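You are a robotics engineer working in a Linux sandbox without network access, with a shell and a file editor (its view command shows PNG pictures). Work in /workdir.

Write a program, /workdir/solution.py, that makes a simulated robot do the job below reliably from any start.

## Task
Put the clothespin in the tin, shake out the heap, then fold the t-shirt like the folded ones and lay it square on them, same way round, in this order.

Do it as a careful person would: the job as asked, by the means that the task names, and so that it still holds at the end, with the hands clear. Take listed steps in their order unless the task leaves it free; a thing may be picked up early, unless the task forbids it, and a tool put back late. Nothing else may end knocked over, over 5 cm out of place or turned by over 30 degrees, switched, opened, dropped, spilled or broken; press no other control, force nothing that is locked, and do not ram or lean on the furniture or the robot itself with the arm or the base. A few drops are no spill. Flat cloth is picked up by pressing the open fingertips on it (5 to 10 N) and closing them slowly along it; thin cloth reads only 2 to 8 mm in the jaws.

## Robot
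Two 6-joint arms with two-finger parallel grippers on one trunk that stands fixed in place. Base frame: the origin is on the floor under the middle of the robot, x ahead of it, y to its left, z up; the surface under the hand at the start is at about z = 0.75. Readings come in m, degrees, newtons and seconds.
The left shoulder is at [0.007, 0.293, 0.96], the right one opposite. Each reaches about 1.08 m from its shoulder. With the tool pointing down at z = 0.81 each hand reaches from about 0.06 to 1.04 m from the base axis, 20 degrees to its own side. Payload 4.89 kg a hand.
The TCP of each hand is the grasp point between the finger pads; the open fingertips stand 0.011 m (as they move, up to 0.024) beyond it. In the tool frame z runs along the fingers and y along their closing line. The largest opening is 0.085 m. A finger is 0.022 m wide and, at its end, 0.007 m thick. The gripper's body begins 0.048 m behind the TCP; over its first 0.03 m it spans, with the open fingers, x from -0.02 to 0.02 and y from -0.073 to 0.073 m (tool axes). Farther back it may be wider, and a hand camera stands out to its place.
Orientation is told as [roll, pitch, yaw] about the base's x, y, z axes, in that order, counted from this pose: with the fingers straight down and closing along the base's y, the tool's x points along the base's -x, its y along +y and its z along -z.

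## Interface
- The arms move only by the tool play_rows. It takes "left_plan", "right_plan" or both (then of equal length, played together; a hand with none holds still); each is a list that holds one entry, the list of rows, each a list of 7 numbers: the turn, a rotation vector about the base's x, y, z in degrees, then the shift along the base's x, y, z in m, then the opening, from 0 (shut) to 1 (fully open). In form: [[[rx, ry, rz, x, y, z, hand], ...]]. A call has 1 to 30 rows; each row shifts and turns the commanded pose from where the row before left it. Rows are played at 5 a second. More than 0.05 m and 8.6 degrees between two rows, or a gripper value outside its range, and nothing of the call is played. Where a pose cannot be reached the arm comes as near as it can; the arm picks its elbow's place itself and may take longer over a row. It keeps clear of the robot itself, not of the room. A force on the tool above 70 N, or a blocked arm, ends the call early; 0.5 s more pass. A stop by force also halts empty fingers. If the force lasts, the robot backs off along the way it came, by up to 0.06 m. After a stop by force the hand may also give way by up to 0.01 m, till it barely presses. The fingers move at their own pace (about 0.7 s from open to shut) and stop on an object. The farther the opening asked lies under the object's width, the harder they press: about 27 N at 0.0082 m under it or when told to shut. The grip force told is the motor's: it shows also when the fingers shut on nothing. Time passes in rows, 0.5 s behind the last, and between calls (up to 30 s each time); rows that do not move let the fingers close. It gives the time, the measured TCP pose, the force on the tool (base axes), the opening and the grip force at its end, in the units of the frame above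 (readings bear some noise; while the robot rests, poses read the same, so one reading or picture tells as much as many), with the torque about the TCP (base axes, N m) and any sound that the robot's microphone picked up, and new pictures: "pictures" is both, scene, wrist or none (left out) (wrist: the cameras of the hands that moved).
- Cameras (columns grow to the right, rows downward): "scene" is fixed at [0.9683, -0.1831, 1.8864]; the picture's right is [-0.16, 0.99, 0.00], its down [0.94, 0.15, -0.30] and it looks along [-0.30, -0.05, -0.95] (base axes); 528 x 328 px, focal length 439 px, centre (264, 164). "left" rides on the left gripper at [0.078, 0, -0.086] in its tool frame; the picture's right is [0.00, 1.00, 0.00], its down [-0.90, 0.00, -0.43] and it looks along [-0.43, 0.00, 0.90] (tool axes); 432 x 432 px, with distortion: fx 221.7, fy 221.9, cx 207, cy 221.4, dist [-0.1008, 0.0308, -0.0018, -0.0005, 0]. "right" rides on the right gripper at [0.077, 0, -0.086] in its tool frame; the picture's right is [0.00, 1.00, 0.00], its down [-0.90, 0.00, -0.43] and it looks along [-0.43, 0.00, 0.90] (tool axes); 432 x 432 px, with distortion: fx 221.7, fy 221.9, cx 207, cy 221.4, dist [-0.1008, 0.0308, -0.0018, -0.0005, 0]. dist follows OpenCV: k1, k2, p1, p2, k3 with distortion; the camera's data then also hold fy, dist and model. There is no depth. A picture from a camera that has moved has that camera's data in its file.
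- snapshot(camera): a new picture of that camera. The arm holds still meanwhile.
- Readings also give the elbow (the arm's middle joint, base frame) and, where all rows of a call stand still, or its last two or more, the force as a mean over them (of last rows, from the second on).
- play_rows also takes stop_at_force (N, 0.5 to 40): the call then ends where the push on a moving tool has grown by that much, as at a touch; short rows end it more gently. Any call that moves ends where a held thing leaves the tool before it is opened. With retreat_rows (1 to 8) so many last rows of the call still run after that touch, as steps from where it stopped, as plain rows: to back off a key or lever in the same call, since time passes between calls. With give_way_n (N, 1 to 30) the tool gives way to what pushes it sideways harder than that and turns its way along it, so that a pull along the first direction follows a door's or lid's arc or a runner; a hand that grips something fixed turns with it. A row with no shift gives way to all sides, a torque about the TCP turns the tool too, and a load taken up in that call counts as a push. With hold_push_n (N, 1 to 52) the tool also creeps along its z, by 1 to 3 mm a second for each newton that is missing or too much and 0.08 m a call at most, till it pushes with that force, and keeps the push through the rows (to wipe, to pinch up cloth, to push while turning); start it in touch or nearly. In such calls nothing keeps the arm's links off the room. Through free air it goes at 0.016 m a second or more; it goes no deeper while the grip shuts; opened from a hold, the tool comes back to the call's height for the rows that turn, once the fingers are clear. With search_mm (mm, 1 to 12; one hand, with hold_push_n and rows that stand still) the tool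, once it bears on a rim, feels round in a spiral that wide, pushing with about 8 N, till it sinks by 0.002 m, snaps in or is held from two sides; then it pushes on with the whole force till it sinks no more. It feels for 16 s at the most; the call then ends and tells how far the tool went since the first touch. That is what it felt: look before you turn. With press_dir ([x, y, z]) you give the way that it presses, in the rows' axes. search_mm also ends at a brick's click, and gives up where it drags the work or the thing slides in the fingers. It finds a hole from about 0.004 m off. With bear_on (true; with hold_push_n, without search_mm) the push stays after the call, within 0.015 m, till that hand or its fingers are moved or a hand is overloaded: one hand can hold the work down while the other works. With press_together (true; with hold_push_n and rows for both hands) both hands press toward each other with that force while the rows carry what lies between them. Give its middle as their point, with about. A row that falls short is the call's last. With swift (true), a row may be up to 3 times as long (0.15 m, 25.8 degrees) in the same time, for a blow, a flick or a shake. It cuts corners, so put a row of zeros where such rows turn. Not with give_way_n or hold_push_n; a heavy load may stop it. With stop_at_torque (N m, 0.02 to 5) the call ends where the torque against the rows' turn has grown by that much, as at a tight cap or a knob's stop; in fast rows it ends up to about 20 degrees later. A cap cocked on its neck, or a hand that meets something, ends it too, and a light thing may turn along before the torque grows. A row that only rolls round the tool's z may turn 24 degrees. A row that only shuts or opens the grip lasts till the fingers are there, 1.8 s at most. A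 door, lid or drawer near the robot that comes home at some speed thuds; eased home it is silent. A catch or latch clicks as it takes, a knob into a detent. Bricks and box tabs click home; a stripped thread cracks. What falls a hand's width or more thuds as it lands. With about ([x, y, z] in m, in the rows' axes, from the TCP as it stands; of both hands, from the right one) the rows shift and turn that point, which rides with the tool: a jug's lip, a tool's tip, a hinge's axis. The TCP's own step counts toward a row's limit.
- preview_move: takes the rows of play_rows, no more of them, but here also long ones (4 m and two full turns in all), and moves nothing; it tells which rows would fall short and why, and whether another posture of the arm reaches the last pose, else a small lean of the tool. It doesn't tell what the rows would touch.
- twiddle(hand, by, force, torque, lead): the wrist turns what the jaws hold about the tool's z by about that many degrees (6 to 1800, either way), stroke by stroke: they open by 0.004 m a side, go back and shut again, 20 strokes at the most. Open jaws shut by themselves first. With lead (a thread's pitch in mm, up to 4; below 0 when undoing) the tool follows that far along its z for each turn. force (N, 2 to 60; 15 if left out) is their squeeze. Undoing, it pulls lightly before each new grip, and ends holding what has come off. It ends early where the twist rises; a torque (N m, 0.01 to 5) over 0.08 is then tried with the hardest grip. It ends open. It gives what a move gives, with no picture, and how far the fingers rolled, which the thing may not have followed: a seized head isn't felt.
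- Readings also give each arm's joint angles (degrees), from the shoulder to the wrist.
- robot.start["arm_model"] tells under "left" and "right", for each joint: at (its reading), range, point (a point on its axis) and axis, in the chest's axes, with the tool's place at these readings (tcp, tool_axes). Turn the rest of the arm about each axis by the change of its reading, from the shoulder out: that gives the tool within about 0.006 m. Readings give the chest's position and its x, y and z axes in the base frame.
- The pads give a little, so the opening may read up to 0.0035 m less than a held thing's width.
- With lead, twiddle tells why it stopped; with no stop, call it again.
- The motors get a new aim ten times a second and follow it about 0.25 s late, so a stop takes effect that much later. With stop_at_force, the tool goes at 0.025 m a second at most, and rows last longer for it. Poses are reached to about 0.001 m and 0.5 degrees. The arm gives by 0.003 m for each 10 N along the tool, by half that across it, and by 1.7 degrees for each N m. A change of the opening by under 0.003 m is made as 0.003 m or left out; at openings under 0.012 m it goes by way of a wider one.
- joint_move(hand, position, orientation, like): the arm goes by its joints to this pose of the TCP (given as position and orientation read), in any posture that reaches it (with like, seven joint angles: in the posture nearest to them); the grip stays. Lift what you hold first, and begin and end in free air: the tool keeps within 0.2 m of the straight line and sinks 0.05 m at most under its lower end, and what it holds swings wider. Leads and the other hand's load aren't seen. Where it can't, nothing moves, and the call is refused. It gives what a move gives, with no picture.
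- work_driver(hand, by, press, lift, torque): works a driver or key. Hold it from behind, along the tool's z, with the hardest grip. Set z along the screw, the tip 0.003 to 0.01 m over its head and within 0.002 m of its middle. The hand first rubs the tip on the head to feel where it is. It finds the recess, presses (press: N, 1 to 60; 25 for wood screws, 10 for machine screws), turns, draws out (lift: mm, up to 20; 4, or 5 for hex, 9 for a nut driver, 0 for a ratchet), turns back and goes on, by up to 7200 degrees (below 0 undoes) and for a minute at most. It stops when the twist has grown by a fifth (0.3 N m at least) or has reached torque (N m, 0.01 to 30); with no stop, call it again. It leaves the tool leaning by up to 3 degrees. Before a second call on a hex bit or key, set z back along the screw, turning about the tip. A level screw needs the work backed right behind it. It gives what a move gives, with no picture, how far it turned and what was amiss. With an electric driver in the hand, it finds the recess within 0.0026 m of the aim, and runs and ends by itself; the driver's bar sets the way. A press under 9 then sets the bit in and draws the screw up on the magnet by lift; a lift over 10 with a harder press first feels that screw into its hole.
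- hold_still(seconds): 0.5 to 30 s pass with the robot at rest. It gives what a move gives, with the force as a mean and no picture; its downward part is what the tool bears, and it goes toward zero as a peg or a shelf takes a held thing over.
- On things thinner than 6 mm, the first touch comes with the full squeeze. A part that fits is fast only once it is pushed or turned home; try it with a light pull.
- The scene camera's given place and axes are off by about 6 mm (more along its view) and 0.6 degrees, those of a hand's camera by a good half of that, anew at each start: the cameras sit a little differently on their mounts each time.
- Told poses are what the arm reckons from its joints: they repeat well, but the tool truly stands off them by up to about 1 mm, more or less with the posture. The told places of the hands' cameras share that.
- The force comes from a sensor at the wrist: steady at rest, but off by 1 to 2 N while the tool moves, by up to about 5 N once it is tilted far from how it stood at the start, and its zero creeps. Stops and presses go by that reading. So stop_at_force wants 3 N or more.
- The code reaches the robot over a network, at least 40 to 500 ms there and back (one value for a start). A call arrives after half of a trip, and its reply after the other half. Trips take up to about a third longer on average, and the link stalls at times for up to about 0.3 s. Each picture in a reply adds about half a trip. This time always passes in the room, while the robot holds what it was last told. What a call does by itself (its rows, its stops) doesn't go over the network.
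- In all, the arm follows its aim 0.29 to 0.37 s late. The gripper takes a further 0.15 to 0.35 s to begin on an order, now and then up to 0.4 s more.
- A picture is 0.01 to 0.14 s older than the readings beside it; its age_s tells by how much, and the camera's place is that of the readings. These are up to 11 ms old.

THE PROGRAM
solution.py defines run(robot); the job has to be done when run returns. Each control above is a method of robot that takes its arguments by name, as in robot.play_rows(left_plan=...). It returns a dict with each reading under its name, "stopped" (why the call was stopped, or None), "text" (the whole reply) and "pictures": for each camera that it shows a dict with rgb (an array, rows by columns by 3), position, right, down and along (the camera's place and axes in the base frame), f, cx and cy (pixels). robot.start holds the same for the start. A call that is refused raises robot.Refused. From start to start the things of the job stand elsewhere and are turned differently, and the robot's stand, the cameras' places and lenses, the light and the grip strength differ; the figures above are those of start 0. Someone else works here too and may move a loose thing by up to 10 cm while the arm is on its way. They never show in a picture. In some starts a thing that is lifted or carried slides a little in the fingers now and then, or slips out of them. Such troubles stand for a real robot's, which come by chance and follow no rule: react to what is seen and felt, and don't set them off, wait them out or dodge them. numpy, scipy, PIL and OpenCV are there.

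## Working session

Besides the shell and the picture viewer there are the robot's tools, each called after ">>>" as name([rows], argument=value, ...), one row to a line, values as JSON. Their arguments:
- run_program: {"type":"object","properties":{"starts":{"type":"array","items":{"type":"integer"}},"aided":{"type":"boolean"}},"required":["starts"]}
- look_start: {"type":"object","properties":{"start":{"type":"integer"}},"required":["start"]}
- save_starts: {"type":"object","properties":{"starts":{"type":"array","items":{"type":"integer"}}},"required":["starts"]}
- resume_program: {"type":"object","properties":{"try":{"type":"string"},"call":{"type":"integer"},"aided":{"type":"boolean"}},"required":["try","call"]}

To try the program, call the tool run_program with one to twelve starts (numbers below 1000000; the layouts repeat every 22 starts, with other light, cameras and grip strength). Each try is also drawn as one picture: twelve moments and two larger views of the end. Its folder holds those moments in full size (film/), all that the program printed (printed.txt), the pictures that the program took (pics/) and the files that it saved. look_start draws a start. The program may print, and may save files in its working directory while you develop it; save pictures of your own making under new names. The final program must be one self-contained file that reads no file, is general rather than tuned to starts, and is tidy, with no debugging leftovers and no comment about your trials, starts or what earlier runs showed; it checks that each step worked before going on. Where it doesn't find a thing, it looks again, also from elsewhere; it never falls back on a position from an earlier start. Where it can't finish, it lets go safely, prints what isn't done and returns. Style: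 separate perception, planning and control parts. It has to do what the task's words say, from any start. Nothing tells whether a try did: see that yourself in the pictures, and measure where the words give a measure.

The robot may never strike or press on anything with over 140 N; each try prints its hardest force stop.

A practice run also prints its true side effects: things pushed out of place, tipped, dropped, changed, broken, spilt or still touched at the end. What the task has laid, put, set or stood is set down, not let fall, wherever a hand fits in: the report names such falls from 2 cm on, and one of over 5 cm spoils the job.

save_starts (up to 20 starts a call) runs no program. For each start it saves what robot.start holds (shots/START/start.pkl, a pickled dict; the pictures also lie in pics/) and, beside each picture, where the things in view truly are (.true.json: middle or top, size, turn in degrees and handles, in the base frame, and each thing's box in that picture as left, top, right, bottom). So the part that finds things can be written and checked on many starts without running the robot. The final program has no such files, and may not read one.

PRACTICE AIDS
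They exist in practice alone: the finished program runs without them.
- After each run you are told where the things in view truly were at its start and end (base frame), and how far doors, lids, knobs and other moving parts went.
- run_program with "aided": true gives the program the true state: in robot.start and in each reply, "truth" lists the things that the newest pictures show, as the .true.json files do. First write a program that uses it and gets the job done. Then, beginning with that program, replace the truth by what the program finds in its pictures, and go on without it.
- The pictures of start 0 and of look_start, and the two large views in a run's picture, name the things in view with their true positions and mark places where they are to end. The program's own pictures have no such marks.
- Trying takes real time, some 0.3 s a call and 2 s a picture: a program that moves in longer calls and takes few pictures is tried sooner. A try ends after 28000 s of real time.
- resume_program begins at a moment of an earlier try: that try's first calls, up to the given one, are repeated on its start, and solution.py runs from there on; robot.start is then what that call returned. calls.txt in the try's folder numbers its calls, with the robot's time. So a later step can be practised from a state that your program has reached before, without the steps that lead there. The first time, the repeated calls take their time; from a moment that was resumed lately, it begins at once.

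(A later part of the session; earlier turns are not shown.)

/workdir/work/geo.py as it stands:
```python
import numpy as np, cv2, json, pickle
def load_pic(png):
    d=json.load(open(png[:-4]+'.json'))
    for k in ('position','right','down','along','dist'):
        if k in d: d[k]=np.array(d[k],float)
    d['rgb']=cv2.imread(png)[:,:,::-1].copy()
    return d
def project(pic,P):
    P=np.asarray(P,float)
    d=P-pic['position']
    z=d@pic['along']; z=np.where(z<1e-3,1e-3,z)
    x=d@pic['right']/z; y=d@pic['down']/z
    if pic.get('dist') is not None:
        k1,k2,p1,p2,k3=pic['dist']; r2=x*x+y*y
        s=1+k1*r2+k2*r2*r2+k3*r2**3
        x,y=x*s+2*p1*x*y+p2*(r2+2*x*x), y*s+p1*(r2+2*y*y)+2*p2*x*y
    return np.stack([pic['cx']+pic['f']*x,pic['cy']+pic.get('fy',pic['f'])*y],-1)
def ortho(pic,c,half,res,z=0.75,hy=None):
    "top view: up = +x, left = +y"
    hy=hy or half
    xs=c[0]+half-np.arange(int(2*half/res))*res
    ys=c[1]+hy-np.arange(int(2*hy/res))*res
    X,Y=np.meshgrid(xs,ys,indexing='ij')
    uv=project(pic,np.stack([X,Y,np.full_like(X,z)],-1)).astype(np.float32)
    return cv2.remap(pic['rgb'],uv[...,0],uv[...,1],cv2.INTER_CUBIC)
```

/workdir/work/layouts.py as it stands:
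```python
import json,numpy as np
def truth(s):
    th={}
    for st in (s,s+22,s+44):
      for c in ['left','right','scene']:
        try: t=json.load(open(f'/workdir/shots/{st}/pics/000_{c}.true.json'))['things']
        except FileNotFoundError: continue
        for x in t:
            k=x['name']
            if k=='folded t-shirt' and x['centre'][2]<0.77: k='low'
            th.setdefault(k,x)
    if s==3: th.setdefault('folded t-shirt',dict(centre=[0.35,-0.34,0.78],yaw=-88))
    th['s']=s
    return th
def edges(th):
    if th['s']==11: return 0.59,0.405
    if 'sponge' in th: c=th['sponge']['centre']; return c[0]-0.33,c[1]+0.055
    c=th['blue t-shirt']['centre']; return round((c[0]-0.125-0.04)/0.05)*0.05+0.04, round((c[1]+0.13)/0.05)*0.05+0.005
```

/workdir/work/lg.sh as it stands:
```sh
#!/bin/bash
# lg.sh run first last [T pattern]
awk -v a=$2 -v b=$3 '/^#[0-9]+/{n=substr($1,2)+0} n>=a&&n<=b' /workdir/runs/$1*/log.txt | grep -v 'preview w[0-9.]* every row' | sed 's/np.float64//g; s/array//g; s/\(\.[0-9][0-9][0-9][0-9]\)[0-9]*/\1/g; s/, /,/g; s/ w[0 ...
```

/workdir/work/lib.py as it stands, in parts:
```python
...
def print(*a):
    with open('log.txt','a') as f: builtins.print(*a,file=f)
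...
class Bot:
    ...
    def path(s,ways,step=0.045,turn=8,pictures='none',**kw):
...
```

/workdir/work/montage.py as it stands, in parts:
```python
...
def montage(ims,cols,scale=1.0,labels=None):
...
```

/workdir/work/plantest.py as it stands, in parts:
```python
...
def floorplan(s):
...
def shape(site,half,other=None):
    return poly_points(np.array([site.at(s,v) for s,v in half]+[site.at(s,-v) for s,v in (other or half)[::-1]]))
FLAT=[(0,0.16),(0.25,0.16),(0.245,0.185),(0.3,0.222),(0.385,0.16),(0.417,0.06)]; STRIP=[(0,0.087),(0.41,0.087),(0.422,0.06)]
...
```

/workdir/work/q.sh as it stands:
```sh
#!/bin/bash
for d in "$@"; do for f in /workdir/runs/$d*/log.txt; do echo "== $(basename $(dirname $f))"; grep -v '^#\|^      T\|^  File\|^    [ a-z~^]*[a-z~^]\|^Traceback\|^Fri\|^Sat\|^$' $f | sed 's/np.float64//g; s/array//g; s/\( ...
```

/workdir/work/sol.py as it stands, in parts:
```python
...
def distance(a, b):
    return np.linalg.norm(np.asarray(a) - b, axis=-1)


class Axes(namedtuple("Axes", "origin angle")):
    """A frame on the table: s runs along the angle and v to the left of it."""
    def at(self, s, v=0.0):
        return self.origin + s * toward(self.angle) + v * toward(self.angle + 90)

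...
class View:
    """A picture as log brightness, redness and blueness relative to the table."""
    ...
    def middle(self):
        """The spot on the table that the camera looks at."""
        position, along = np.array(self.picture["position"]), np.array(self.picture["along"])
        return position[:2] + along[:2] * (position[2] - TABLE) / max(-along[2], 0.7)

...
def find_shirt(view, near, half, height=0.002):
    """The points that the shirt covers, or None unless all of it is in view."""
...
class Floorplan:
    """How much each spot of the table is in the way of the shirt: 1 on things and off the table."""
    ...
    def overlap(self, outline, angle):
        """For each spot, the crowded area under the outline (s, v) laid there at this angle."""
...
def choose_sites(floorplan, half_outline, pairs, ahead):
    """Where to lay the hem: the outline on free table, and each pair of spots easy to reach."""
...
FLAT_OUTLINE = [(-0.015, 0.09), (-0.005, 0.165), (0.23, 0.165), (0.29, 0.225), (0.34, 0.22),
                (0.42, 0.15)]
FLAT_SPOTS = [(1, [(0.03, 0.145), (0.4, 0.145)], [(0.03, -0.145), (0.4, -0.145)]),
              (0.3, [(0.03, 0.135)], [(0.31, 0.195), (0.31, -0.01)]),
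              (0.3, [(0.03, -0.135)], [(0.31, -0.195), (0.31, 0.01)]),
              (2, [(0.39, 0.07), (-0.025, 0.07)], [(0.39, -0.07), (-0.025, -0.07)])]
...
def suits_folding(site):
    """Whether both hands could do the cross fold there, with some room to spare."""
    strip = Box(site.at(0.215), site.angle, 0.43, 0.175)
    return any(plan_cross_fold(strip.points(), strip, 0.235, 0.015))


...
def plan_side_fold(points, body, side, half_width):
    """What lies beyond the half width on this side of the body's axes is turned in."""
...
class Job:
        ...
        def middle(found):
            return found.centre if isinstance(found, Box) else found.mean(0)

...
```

```bash
cd /workdir/runs && python3 - <<'EOF'
import glob,re,numpy as np
n=0
for f in sorted(glob.glob('*/log.txt')):
    L=open(f).read().split('\n')
    if not any('put_peg' in l for l in L) or not any(l.startswith('      T') for l in L): continue
    n+=1; last={}; call=''; out=[]; held=False; cloth=False
    for l in L:
        if l.startswith('#') and 'preview' not in l and 'snapshot' not in l: call=' '.join(l.split()[:5])
        if 'pinch' in l and l.startswith('#') and 'draw' in l: cloth=True
        m=re.match(r'      T (clothespin|tin|folded t-shirt|blue t-shirt) \[+([^\]]*)\]',l)
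        if m:
            k=m.group(1); p=np.array([float(x) for x in m.group(2).split(',')])
            if k=='clothespin' and p[2]>0.77: held=True
            if k in last and np.linalg.norm(p-last[k])>0.012 and not (k=='clothespin' and held) and not(k=='blue t-shirt' and cloth) and 'push' not in call: out.append((k,(p-last[k]).round(3).tolist(),call))
            last[k]=p
    if out: print(f,out[:3])
print(n)
EOF
cd ../work; ./lg.sh 048_start230 1 22 'T clothes' | cut -c1-200
```

```text
014_start113/log.txt [('blue t-shirt', [0.019, -0.367, 0.091], '#55 79.2 w43 n19 carry<hang_and_lay<shake_out'), ('blue t-shirt', [0.018, -0.014, 0.067], '#56 86.1 w50 n4 pull_taut<hang_and_lay<shake_out'), ('blue t-shirt', [0.0, 0.0, -0.013], '#57 87.1 w8 n1 carry<pull_taut<hang_and_lay')]
014_start118/log.txt [('blue t-shirt', [-0.007, -0.415, 0.171], '#37 59.9 w49 n20 carry<hang_and_lay<shake_out'), ('blue t-shirt', [0.03, -0.047, 0.011], '#38 65.7 w41 n4 pull_taut<hang_and_lay<shake_out'), ('blue t-shirt', [-0.025, -0.013, -0.166], '#41 73.2 w36 n15 carry<hang_and_lay<shake_out')]
014_start121/log.txt [('blue t-shirt', [-0.054, -0.349, 0.186], '#37 57.7 w55 n17 carry<hang_and_lay<shake_out'), ('blue t-shirt', [0.046, 0.008, -0.013], '#38 63.0 w51 n4 pull_taut<hang_and_lay<shake_out'), ('blue t-shirt', [-0.037, -0.02, -0.168], '#41 70.5 w42 n15 carry<hang_and_lay<shake_out')]
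033_start119/log.txt [('blue t-shirt', [0.078, -0.018, 0.0], '#42 68.3 w14 n7 carry<move_cloth<open_out'), ('blue t-shirt', [0.033, -0.027, 0.001], '#51 96.8 w16 n7 carry<move_cloth<open_out'), ('blue t-shirt', [0.039, -0.107, 0.0], '#62 126.1 w14 n7 carry<move_cloth<open_out')]
033_start130/log.txt [('blue t-shirt', [0.066, -0.04, 0.001], '#46 77.4 w16 n7 carry<move_cloth<open_out'), ('blue t-shirt', [0.142, -0.316, 0.154], '#92 140.1 w38 n19 carry<hang_and_lay<open_out'), ('blue t-shirt', [0.011, -0.024, 0.024], '#93 143.7 w24 n4 pull_taut<hang_and_lay<open_out')]
033_start140/log.txt [('blue t-shirt', [-0.026, -0.383, 0.098], '#43 81.2 w35 n20 carry<hang_and_lay<open_out'), ('blue t-shirt', [0.04, -0.007, 0.066], '#44 88.3 w50 n4 pull_taut<hang_and_lay<open_out'), ('blue t-shirt', [-0.052, -0.001, -0.151], '#47 96.2 w23 n15 carry<hang_and_lay<open_out')]
033_start143/log.txt [('blue t-shirt', [-0.048, -0.373, 0.098], '#43 70.1 w34 n18 carry<hang_and_lay<open_out'), ('blue t-shirt', [0.024, 0.006, 0.063], '#44 77.0 w36 n4 pull_taut<hang_and_lay<open_out'), ('blue t-shirt', [-0.052, -0.01, -0.15], '#47 84.5 w21 n15 carry<hang_and_lay<open_out')]
036_start133/log.txt [('blue t-shirt', [-0.022, -0.399, 0.098], '#37 57.7 w32 n19 carry<hang_and_lay<open_out'), ('blue t-shirt', [0.006, 0.005, 0.063], '#38 64.5 w37 n4 pull_taut<hang_and_lay<open_out'), ('blue t-shirt', [-0.049, -0.008, 0.002], '#40 69.6 w29 n17 carry<shake<hang_and_lay')]
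036_start141/log.txt [('blue t-shirt', [0.113, -0.081, 0.001], '#36 67.9 w18 n9 carry<move_cloth<open_out'), ('blue t-shirt', [0.025, -0.337, 0.177], '#48 91.0 w47 n16 carry<hang_and_lay<open_out'), ('blue t-shirt', [0.006, -0.128, -0.001], '#49 95.6 w38 n3 pull_taut<hang_and_lay<open_out')]
036_start152/log.txt [('blue t-shirt', [0.109, -0.055, 0.001], '#36 69.2 w21 n9 carry<move_cloth<open_out'), ('blue t-shirt', [0.056, -0.333, 0.178], '#48 95.0 w37 n16 carry<hang_and_lay<open_out'), ('blue t-shirt', [0.006, -0.13, -0.002], '#49 99.8 w38 n3 pull_taut<hang_and_lay<open_out')]
036_start162/log.txt [('blue t-shirt', [0.073, -0.458, 0.179], '#37 58.6 w39 n21 carry<hang_and_lay<open_out'), ('blue t-shirt', [0.03, 0.013, 0.003], '#38 64.4 w33 n4 pull_taut<hang_and_lay<open_out'), ('blue t-shirt', [-0.05, -0.002, 0.001], '#40 69.8 w29 n17 carry<shake<hang_and_lay')]
036_start165/log.txt [('blue t-shirt', [-0.032, -0.409, 0.081], '#37 54.2 w49 n19 carry<hang_and_lay<open_out'), ('blue t-shirt', [0.037, 0.346, -0.072], '#38 61.2 w55 n4 pull_taut<hang_and_lay<open_out'), ('blue t-shirt', [-0.03, -0.274, 0.124], '#52 96.6 w37 n17 carry<hang_and_lay<open_out')]
041_start187/log.txt [('clothespin', [0.098, -0.116, 0.0], '#13 13.6 w5 n12 carry<put_peg_in_tin')]
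048_start222/log.txt [('tin', [-0.014, 0.046, 0.047], '#951 2079.4 w5 n4 draw<pinch<hang_and_lay'), ('tin', [0.069, -0.028, -0.045], '#957 2100.9 w24 n15 draw<hang_and_lay<open_out')]
048_start229/log.txt [('tin', [-0.008, -0.011, 0.0], '#734 1394.3 w11 n3 draw<pinch<hang_and_lay')]
048_start230/log.txt [('clothespin', [0.054, -0.006, 0.0], '#10 11.5 w1 n2 put_peg_in_tin<done')]
32
      T clothespin [0.725,-0.177,0.758] 77.0
#2 2.7 n6 travel<look<look L [0.521,0.3,1.06] [0,0,0] F[-0.2,0.1,0.1] o0.0851 R [0.926,-0.487,0.998] [-1,-3,0] F[-0.1,0.3,-0.5] o0.0851 
#3 snapshot {'camera': 'right'} view<look<look<locate
#5 6.1 n4 travel<look<look L [0.519,0.374,1.061] [0,0,0] F[-0.1,0.1,0.2] o0.0851 R [0.783,-0.177,0.985] [0,7,0] F[0.2,0.6,0.2] o0.0851 
#6 snapshot {'camera': 'right'} view<look<look<locate
#8 9.9 n7 travel<approach<put_peg_in_tin L [0.52,0.374,1.061] [0,0,0] F[-0.3,0.2,0.6] o0.0851 R [0.722,-0.175,0.854] [0,0,80] F[0.4,0.5,0.3] o0.0851 
#9 snapshot {'camera': 'right'} view<put_peg_in_tin<done
#10 11.5 n2 put_peg_in_tin<done R [0.726,-0.18,0.799] [0,0,80] F[0.1,0.1,0.6] o0.0503 
      T clothespin [0.779,-0.183,0.758] 87.0
#11 13.3 n1 put_peg_in_tin<done R [0.728,-0.18,0.774] [0,0,80] F[0.1,0.5,0.7] o0.0503 
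#12 14.9 n1 put_peg_in_tin<done R [0.728,-0.18,0.776] [0,0,80] F[-0.1,0.3,0.1] o0.0000 
  * trouble: the fingers missed the clothespin
#13 16.9 n6 let_go<done L [0.52,0.374,1.072] [0,0,0] F[0.4,0.0,0.3] o0.0403 R [0.727,-0.18,0.922] [0,0,80] F[0.2,-0.3,0.0] o0.0400 
#15 19.5 n6 travel<look<look L [0.52,0.3,1.06] [0,0,0] F[-0.1,0.8,0.4] o0.0851 R [0.927,-0.496,0.998] [-1,-3,0] F[-0.1,0.1,-0.3] o0.0851 
#16 snapshot {'camera': 'right'} view<look<look<locate
#18 22.8 n4 travel<look<look L [0.52,0.374,1.061] [0,0,0] F[0.5,-0.1,0.2] o0.0851 R [0.789,-0.178,0.985] [0,7,0] F[0.1,0.5,0.9] o0.0851 
#19 snapshot {'camera': 'right'} view<look<look<locate
#21 25.5 n6 travel<approach<put_peg_in_tin L [0.52,0.368,1.06] [0,0,0] F[0.3,0.4,0.2] o0.0851 R [0.774,-0.181,0.853] [0,0,88] F[0.1,0.0,0.3] o0.0851 
#22 snapshot {'camera': 'right'} view<put_peg_in_tin<done
```

```bash
cd /workdir/work; ./lg.sh 048_start224 40 125 | grep -v 'snapshot' | awk '/preview/{c++; if(c%8!=1) next} {print}' | cut -c1-200 | head -40
```

```text
  * area 0.0288 hem None
#41 preview w2.1 left hand would fall short: row 3 (row 3: the arm would meet the other arm; short by 0.044 m and 11.0 degrees; another posture of the arm reaches the last pose) | right hand would fal
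#49 preview w1.3 left hand would fall short: row 3 (row 3: the arm would meet the other arm; short by 0.05 m and 10.0 degrees; another posture of the arm reaches the last pose) | right hand would fall
#57 preview w1.8 left hand would fall short: row 3 (row 3: the arm would meet the other arm; short by 0.051 m and 13.0 degrees; another posture of the arm reaches the last pose) | right hand would fal
#65 preview w1.1 left hand would fall short: row 3 (row 3: the arm would meet the other arm; short by 0.036 m and 9.0 degrees; another posture of the arm reaches the last pose) | right hand would fall
#73 preview w1.5 left hand would fall short: row 3 (row 3: the arm would meet the other arm; short by 0.051 m and 13.0 degrees; another posture of the arm reaches the last pose) | right hand would fal
#81 preview w2.1 right hand would fall short: row 3,4,5,6,7 (row 3: the arm would meet the other arm; short by 0.283 m and 32.0 degrees; another posture of the arm reaches the last pose)
  * trouble: the hands do not reach the cloth
#89 86.8 n3 let_go<fold L [0.369,0.602,1.186] [0,7,0] F[0.2,-0.1,0.1] o0.0403 R [0.52,-0.3,1.072] [0,0,0] F[-0.9,0.2,-0.3] o0.0403 
#91 89.3 n1 travel<look<look L [0.367,0.602,1.175] [0,7,0] F[0.6,0.1,0.1] o0.0853 R [0.52,-0.3,1.06] [0,0,0] F[-0.3,-0.7,0.0] o0.0853 
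  * area 0.0288 hem None
#93 preview w2.8 left hand would fall short: row 3 (row 3: the arm would meet the other arm; short by 0.05 m and 11.0 degrees; another posture of the arm reaches the last pose) | right hand would fall
#98 100.1 n26 travel<pinch<hang_and_lay L [0.397,0.656,0.854] [0,10,-75] F[1.0,0.1,-0.7] o0.0525 R [0.228,0.518,0.854] [0,48,-42] F[0.1,0.1,-1.4] o0.0513 
#101 103.1 n4 draw<pinch<hang_and_lay L [0.397,0.655,0.774] [0,10,-75] F[0.6,-0.6,1.0] o0.0525 R [0.228,0.516,0.775] [0,48,-42] F[-0.6,0.6,1.7] o0.0513 
#102 105.4 n3 draw<pinch<hang_and_lay L [0.371,0.649,0.777] [0,10,-75] F[-0.6,-1.2,5.4] o0.0029 R [0.248,0.535,0.777] [0,48,-43] F[-1.5,-1.6,3.7] o0.0035 
#103 111.6 n21 draw<hang_and_lay<open_out L [0.407,0.286,1.203] [2,0,5] F[0.6,-0.6,-0.8] o0.0029 R [0.428,0.071,1.202] [6,5,5] F[0.0,-0.1,-1.1] o0.0035 
#104 116.9 n4 pull_taut<hang_and_lay<open_out L [0.399,0.384,1.203] [2,0,5] F[0.9,-2.5,-0.2] o0.0029 R [0.437,-0.028,1.202] [6,5,5] F[-0.2,1.9,-1.1] o0.0035 STOP stopped in row 3 (right hand): the for
      > stopped in row 3 (right hand): the force on the tool changed by as much as was asked; the commanded pose now lies on the row's line,as far along as the tool got
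#105 118.2 n1 draw<pull_taut<hang_and_lay L [0.399,0.374,1.203] [2,0,5] F[0.4,-0.4,-0.2] o0.0029 R [0.436,-0.017,1.202] [6,5,5] F[-0.1,0.1,-0.6] o0.0035 
#106 122.7 n17 shake<hang_and_lay<open_out L [0.399,0.374,1.203] [2,1,5] F[0.4,-1.0,-1.1] o0.0029 R [0.436,-0.018,1.202] [6,5,5] F[-0.6,0.9,-1.2] o0.0035 
#107 126.9 n16 draw<hang_and_lay<open_out L [0.619,0.393,0.793] [0,0,5] F[0.5,-0.9,-0.6] o0.0029 R [0.653,0.004,0.794] [0,0,5] F[-0.8,1.1,0.0] o0.0035 
#108 129.2 n6 draw<hang_and_lay<open_out L [0.649,0.395,0.893] [0,0,5] F[0.3,-0.4,-0.2] o0.0389 R [0.683,0.006,0.892] [0,0,5] F[-0.3,-0.5,-0.4] o0.0397 
#110 132.0 n7 travel<look<look L [0.549,0.185,1.175] [0,7,0] F[0.3,0.2,-1.3] o0.0853 R [0.52,-0.366,1.061] [0,0,0] F[-0.2,0.0,-0.1] o0.0853 
  * area 0.0858 hem Axes(origin=([0.42 ,0.121]),angle=12)
  * body Box(centre=([0.538,0.147]),angle=(11.4405),length=(0.2615),width=(0.3194)) 1.0275 False
#114 137.3 n7 travel<pinch<hang_and_lay L [0.399,0.256,0.851] [0,0,102] F[0.9,-0.4,-0.6] o0.0464 R [0.454,-0.01,0.852] [0,0,102] F[0.2,0.1,0.1] o0.0464 
#117 140.3 n4 draw<pinch<hang_and_lay L [0.398,0.256,0.773] [0,0,102] F[0.0,0.9,5.7] o0.0467 R [0.456,-0.01,0.773] [0,0,102] F[-1.4,-0.3,4.2] o0.0464 
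#118 143.4 n3 draw<pinch<hang_and_lay L [0.422,0.261,0.776] [0,0,102] F[1.6,0.0,5.3] o0.0032 R [0.479,-0.006,0.776] [0,0,102] F[0.3,-0.8,4.4] o0.0032 
#119 147.6 n16 draw<hang_and_lay<open_out L [0.553,0.282,1.233] [0,0,105] F[0.4,-0.6,-1.8] o0.0032 R [0.62,0.039,1.234] [0,0,105] F[-0.6,-0.3,-0.3] o0.0032 
#120 149.9 n3 pull_taut<hang_and_lay<open_out L [0.547,0.304,1.233] [0,0,105] F[1.6,-2.8,-0.9] o0.0032 R [0.626,0.016,1.233] [0,0,105] F[-0.9,2.2,-0.7] o0.0032 STOP stopped in row 1 (left hand): the f
      > stopped in row 1 (left hand): the force on the tool changed by as much as was asked; the commanded pose now lies on the row's line,as far along as the tool got
#121 151.1 n1 draw<pull_taut<hang_and_lay L [0.55,0.295,1.233] [0,0,105] F[0.8,-0.3,-0.5] o0.0032 R [0.624,0.026,1.233] [0,0,105] F[-0.1,-0.5,-0.2] o0.0032 
#122 153.9 n8 shake<hang_and_lay<open_out L [0.55,0.295,1.233] [0,0,105] F[1.1,-0.6,-0.8] o0.0032 R [0.624,0.026,1.234] [0,0,105] F[-0.7,-0.2,-0.9] o0.0032 
#123 158.8 n19 draw<hang_and_lay<open_out L [0.286,0.22,0.787] [-13,-9,106] F[1.1,-1.0,-1.3] o0.0032 R [0.351,-0.047,0.785] [-25,0,105] F[0.2,-0.3,-0.3] o0.0032 
#124 161.1 n6 draw<hang_and_lay<open_out L [0.253,0.215,0.886] [-21,-3,106] F[1.3,-1.5,-1.4] o0.0331 R [0.323,-0.054,0.884] [-25,0,105] F[0.0,-0.2,-0.5] o0.0331 
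```

```bash
cd /workdir/work && cat > sitetest.py <<'EOF'
from plantest import *
def two(site,side,room=0.012):
    pts=shape(site,FLAT); crease = Axes(site.at(0, side * 0.087), site.angle + side * 90)
    p=next(plan_side_fold(pts,site,side,0.087),None)
    return 0 if p is None else len(p[1])
for s in map(int,sys.argv[1:]):
    f,th,e=floorplan(s); out=[]; t0=time.time()
    outline=FLAT_OUTLINE+[(a,-b) for a,b in FLAT_OUTLINE[::-1]]; ov={}
    got=0
    for i,site in enumerate(itertools.islice(choose_sites(f,FLAT_OUTLINE,FLAT_SPOTS,0),100)):
        if not suits_folding(site): continue
        k=(two(site,1),two(site,-1))
        if got==0 or k==(2,2):
            o=ov.setdefault(site.angle,f.overlap(outline,site.angle)); idx=np.unravel_index(distance(f.xy,site.origin).argmin(),o.shape)
            out.append('#%d %s%+d ov%.1f %s'%(i,site.origin-e,site.angle,o[idx]/0.0005,k)); got+=1
        if k==(2,2): break
    print(s,*out,'%.0fs'%(time.time()-t0),flush=True)
EOF
(python3 sitetest.py 0 1 2 3 4 5 6 7 9 10 > st1.txt &  python3 sitetest.py 11 12 13 14 15 16 19 20 21 > st2.txt; wait); cat st1.txt st2.txt; for s in 222 225 229; do ./q.sh 048_start$s | grep -v 'stopped in\|body' | awk '{print $2}' | sed 's/area/./; s/bulge/b/; s/strip/S/; s/trouble:/!/; s/packet/P/; s/pile/_/; s/misfit/M/' | tr -d '\n'; echo; done
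```

```text
0 #0 [ 0.07 -0.58]+25 ov2.2 (2, 1) #3 [ 0.04 -0.52]+10 ov2.0 (2, 2) 11s
1 #0 [ 0.07 -0.56]+30 ov7.8 (1, 1) #34 [ 0.03 -0.46]+10 ov11.6 (2, 2) 60s
2 #0 [ 0.06 -0.54]+10 ov0.1 (2, 2) 2s
3 #0 [ 0.07 -0.58]+10 ov0.3 (2, 2) 2s
4 #0 [ 0.09 -0.62]+15 ov0.4 (2, 2) 2s
5 #0 [ 0.05 -0.56]+5 ov0.1 (2, 2) 2s
6 #0 [ 0.05 -0.54]+5 ov0.2 (2, 2) 2s
7 #0 [ 0.05 -0.57]+5 ov0.1 (2, 2) 2s
9 #12 [ 0.07 -0.58]+10 ov2.7 (2, 2) 11s
10 #0 [ 0.04 -0.53]+10 ov1.5 (2, 2) 2s
11 #0 [ 0.03 -0.5 ]+5 ov1.7 (2, 2) 3s
12 #1 [ 0.07 -0.59]+10 ov0.0 (2, 2) 3s
13 #0 [ 0.06 -0.54]+10 ov0.1 (2, 2) 2s
14 #0 [ 0.05 -0.54]+5 ov0.2 (2, 2) 4s
15 #0 [ 0.04 -0.51]+5 ov0.6 (2, 2) 3s
16 #0 [ 0.05 -0.54]+5 ov0.2 (2, 2) 3s
19 #0 [ 0.05 -0.56]+5 ov0.1 (2, 2) 3s
20 #61 [ 0.11 -0.62]+15 ov7.7 (2, 2) 62s
21 #0 [ 0.04 -0.49]+0 ov1.1 (2, 2) 2s
048_start222_.!.!..........!............!............!............!......!......!NotSat
048_start225_...bbS!............!............!............!............!NotFri
048_start229_....bbS!..........bbSP_P_PMPMP!P!!....bbbbb!......bbbS!............!NotFri
```

```bash
cd /workdir/work && ./lg.sh 048_start226 20 60 | grep -v 'draw\|pull\|shake' | cut -c1-200; cat > fp.py <<'EOF'
"fp.py runs: floorplan as the program saw it"
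import sys,glob,re; sys.path.insert(0,'/workdir/work')
from geo import *; from montage import montage; import sol
from sol import *
def load(a):
    d=glob.glob('/workdir/runs/'+a+'*')[0]; lines=open(d+'/log.txt').read().split('\n')
    snaps=[i for i,l in enumerate(lines) if 'snapshot' in l and l.startswith('#')]
    fs=[f for f in sorted(glob.glob(d+'/pics/*.png')) if '/000_' not in f][-len(snaps):]
    ip=[i for i,l in enumerate(lines) if l.startswith('  * pile')][0]
    k0=max(j for j,s in enumerate(snaps) if s<ip); k1=max(j for j,s in enumerate(snaps) if 'survey' in lines[s])
    vs=[View(load_pic(f),0.085) for f in fs[k0:k1+1]]
    pc=np.array([float(x) for x in re.search(r'\[(.*?)\]',lines[ip]).group(1).split(',')])
    for v in vs[::-1][2:]:
        p=find_shirt(v,v.middle(),0.5)
        if p is not None: break
    c=p.mean(0)+0.45*(pc-p.mean(0))
    return Floorplan(vs,c),vs,c,p,pc
if __name__=='__main__':
    ims=[];lab=[]
    for a in sys.argv[1:]:
        f,vs,c,p,pc=load(a)
        im=np.dstack([(255*(1-f.crowding)).astype(np.uint8)]*3).copy()
        for i,site in enumerate(itertools.islice(choose_sites(f,FLAT_OUTLINE,FLAT_SPOTS,0),1)):
            P=np.array([site.at(*q) for q in FLAT_OUTLINE+[(s,-v) for s,v in FLAT_OUTLINE[::-1]]]); print(a,site)
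            cv2.polylines(im,[np.round((P-f.xy[0,0])/f.step)[:,::-1].astype(np.int32)],True,(0,0,255))
        ims.append(cv2.resize(im[::-1,::-1],(300,300),interpolation=cv2.INTER_NEAREST)); lab.append(a[-3:])
    cv2.imwrite('/workdir/work/o.png',montage(ims,min(5,len(ims)),1,lab))
EOF
python3 fp.py 048_start22{2,4,5,6,7,9} 048_start23{0,2} 041_start17{4,7}
```

```text
#20 29.1 n7 travel<look<look L [0.52,0.3,1.06] [0,0,0] F[0.1,0.5,-0.3] o0.0852 R [0.823,-0.544,0.984] [0,7,0] F[-0.3,0.2,0.2] o0.0852 
#21 snapshot {'camera': 'right'} view<look<look<locate
#23 32.2 n3 travel<look<look L [0.52,0.3,1.06] [0,0,0] F[0.0,-0.1,-0.6] o0.0852 R [0.624,-0.608,1.036] [0,7,0] F[-0.1,0.3,0.1] o0.0852 
#24 snapshot {'camera': 'right'} view<look<look<locate
#26 34.7 n3 travel<approach<feel_height L [0.52,0.3,1.06] [0,0,0] F[0.3,0.1,-1.0] o0.0852 R [0.556,-0.61,0.871] [0,0,0] F[-0.5,-0.2,0.3] o0.0852 
#27 38.8 n3 feel_height<survey R [0.556,-0.609,0.801] [0,0,0] F[-0.3,-0.3,0.2] o0.0852 STOP stopped in row 3 (right hand): the force on the tool changed by as much as was asked; the commanded pose now
      > stopped in row 3 (right hand): the force on the tool changed by as much as was asked; the commanded pose now lies on the row's line,as far along as the tool got
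  * pile Box(centre=([ 0.557,-0.609]),angle=(7.9458),length=(0.2259),width=(0.1882)) 0.0401
#30 42.8 n5 travel<look<look L [0.611,0.207,1.106] [0,7,0] F[-0.3,-0.6,-1.5] o0.0852 R [0.52,-0.343,1.061] [0,0,0] F[-0.4,0.1,0.2] o0.0852 
#31 snapshot {'camera': 'left'} view<look<look<locate
#33 45.7 n4 travel<look<look L [0.519,0.301,1.06] [0,0,0] F[0.5,-0.5,-0.2] o0.0852 R [0.802,-0.286,1.158] [1,5,0] F[-0.5,0.0,0.2] o0.0852 
#34 snapshot {'camera': 'right'} view<look<look<survey
#36 49.0 n3 travel<look<look L [0.52,0.511,1.06] [0,0,0] F[0.7,-0.3,-0.5] o0.0852 R [0.755,-0.071,1.165] [4,0,0] F[-0.5,-0.2,0.0] o0.0852 
#37 snapshot {'camera': 'right'} view<look<look<survey
#39 53.2 n4 travel<look<look L [0.608,0.206,1.175] [0,7,0] F[0.1,0.0,-1.0] o0.0852 R [0.521,-0.343,1.062] [0,0,0] F[-0.3,0.1,0.4] o0.0852 
#40 snapshot {'camera': 'left'} view<look<look<locate
  * area 0.0295 hem None
#43 59.2 n7 travel<pinch<hang_and_lay L [0.642,0.259,0.852] [0,0,-85] F[0.1,0.2,0.2] o0.0536 R [0.449,0.136,0.851] [0,0,-58] F[0.2,0.3,0.4] o0.0512 
#44 snapshot {'camera': 'left'} view<pinch<hang_and_lay
#45 snapshot {'camera': 'right'} view<pinch<hang_and_lay
      > stopped in row 3 (right hand): the held thing left the tool; the commanded pose is now the measured one
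      > stopped in row 4 (right hand): the force on the tool changed by as much as was asked; the commanded pose now lies on the row's line,as far along as the tool got
#56 93.2 n7 travel<look<look L [0.52,0.33,1.061] [0,0,0] F[0.0,0.5,-0.4] o0.0852 R [0.743,-0.22,1.176] [0,7,0] F[-0.1,0.3,0.3] o0.0852 
#57 snapshot {'camera': 'right'} view<look<look<locate
  * area 0.0949 hem Axes(origin=([ 0.552,-0.208]),angle=2)
  * body Box(centre=([ 0.683,-0.206]),angle=(-0.0006),length=(0.2820),width=(0.3165)) 1.0637 False
#60 99.8 n7 travel<pinch<hang_and_lay L [0.558,-0.072,0.851] [0,0,92] F[0.4,0.4,-0.9] o0.0451 R [0.561,-0.342,0.851] [0,0,92] F[-0.1,0.0,0.7] o0.0460 
048_start222 Axes(origin=array([ 0.55921911, -0.13423919]), angle=10)
048_start224 Axes(origin=array([0.29668344, 0.08272706]), angle=15)
048_start225 Axes(origin=array([ 0.39680315, -0.00539335]), angle=5)
048_start226 Axes(origin=array([ 0.50805347, -0.29679662]), angle=10)
048_start227 Axes(origin=array([ 0.45492416, -0.16682741]), angle=10)
048_start229 Axes(origin=array([0.44981552, 0.26222694]), angle=10)
048_start230 Axes(origin=array([ 0.58045166, -0.1737405 ]), angle=10)
048_start232 Axes(origin=array([ 0.4486111 , -0.24814305]), angle=10)
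041_start174 Axes(origin=array([0.34169561, 0.46679869]), angle=-10)
041_start177 Axes(origin=array([ 0.55676562, -0.47741744]), angle=30)
```

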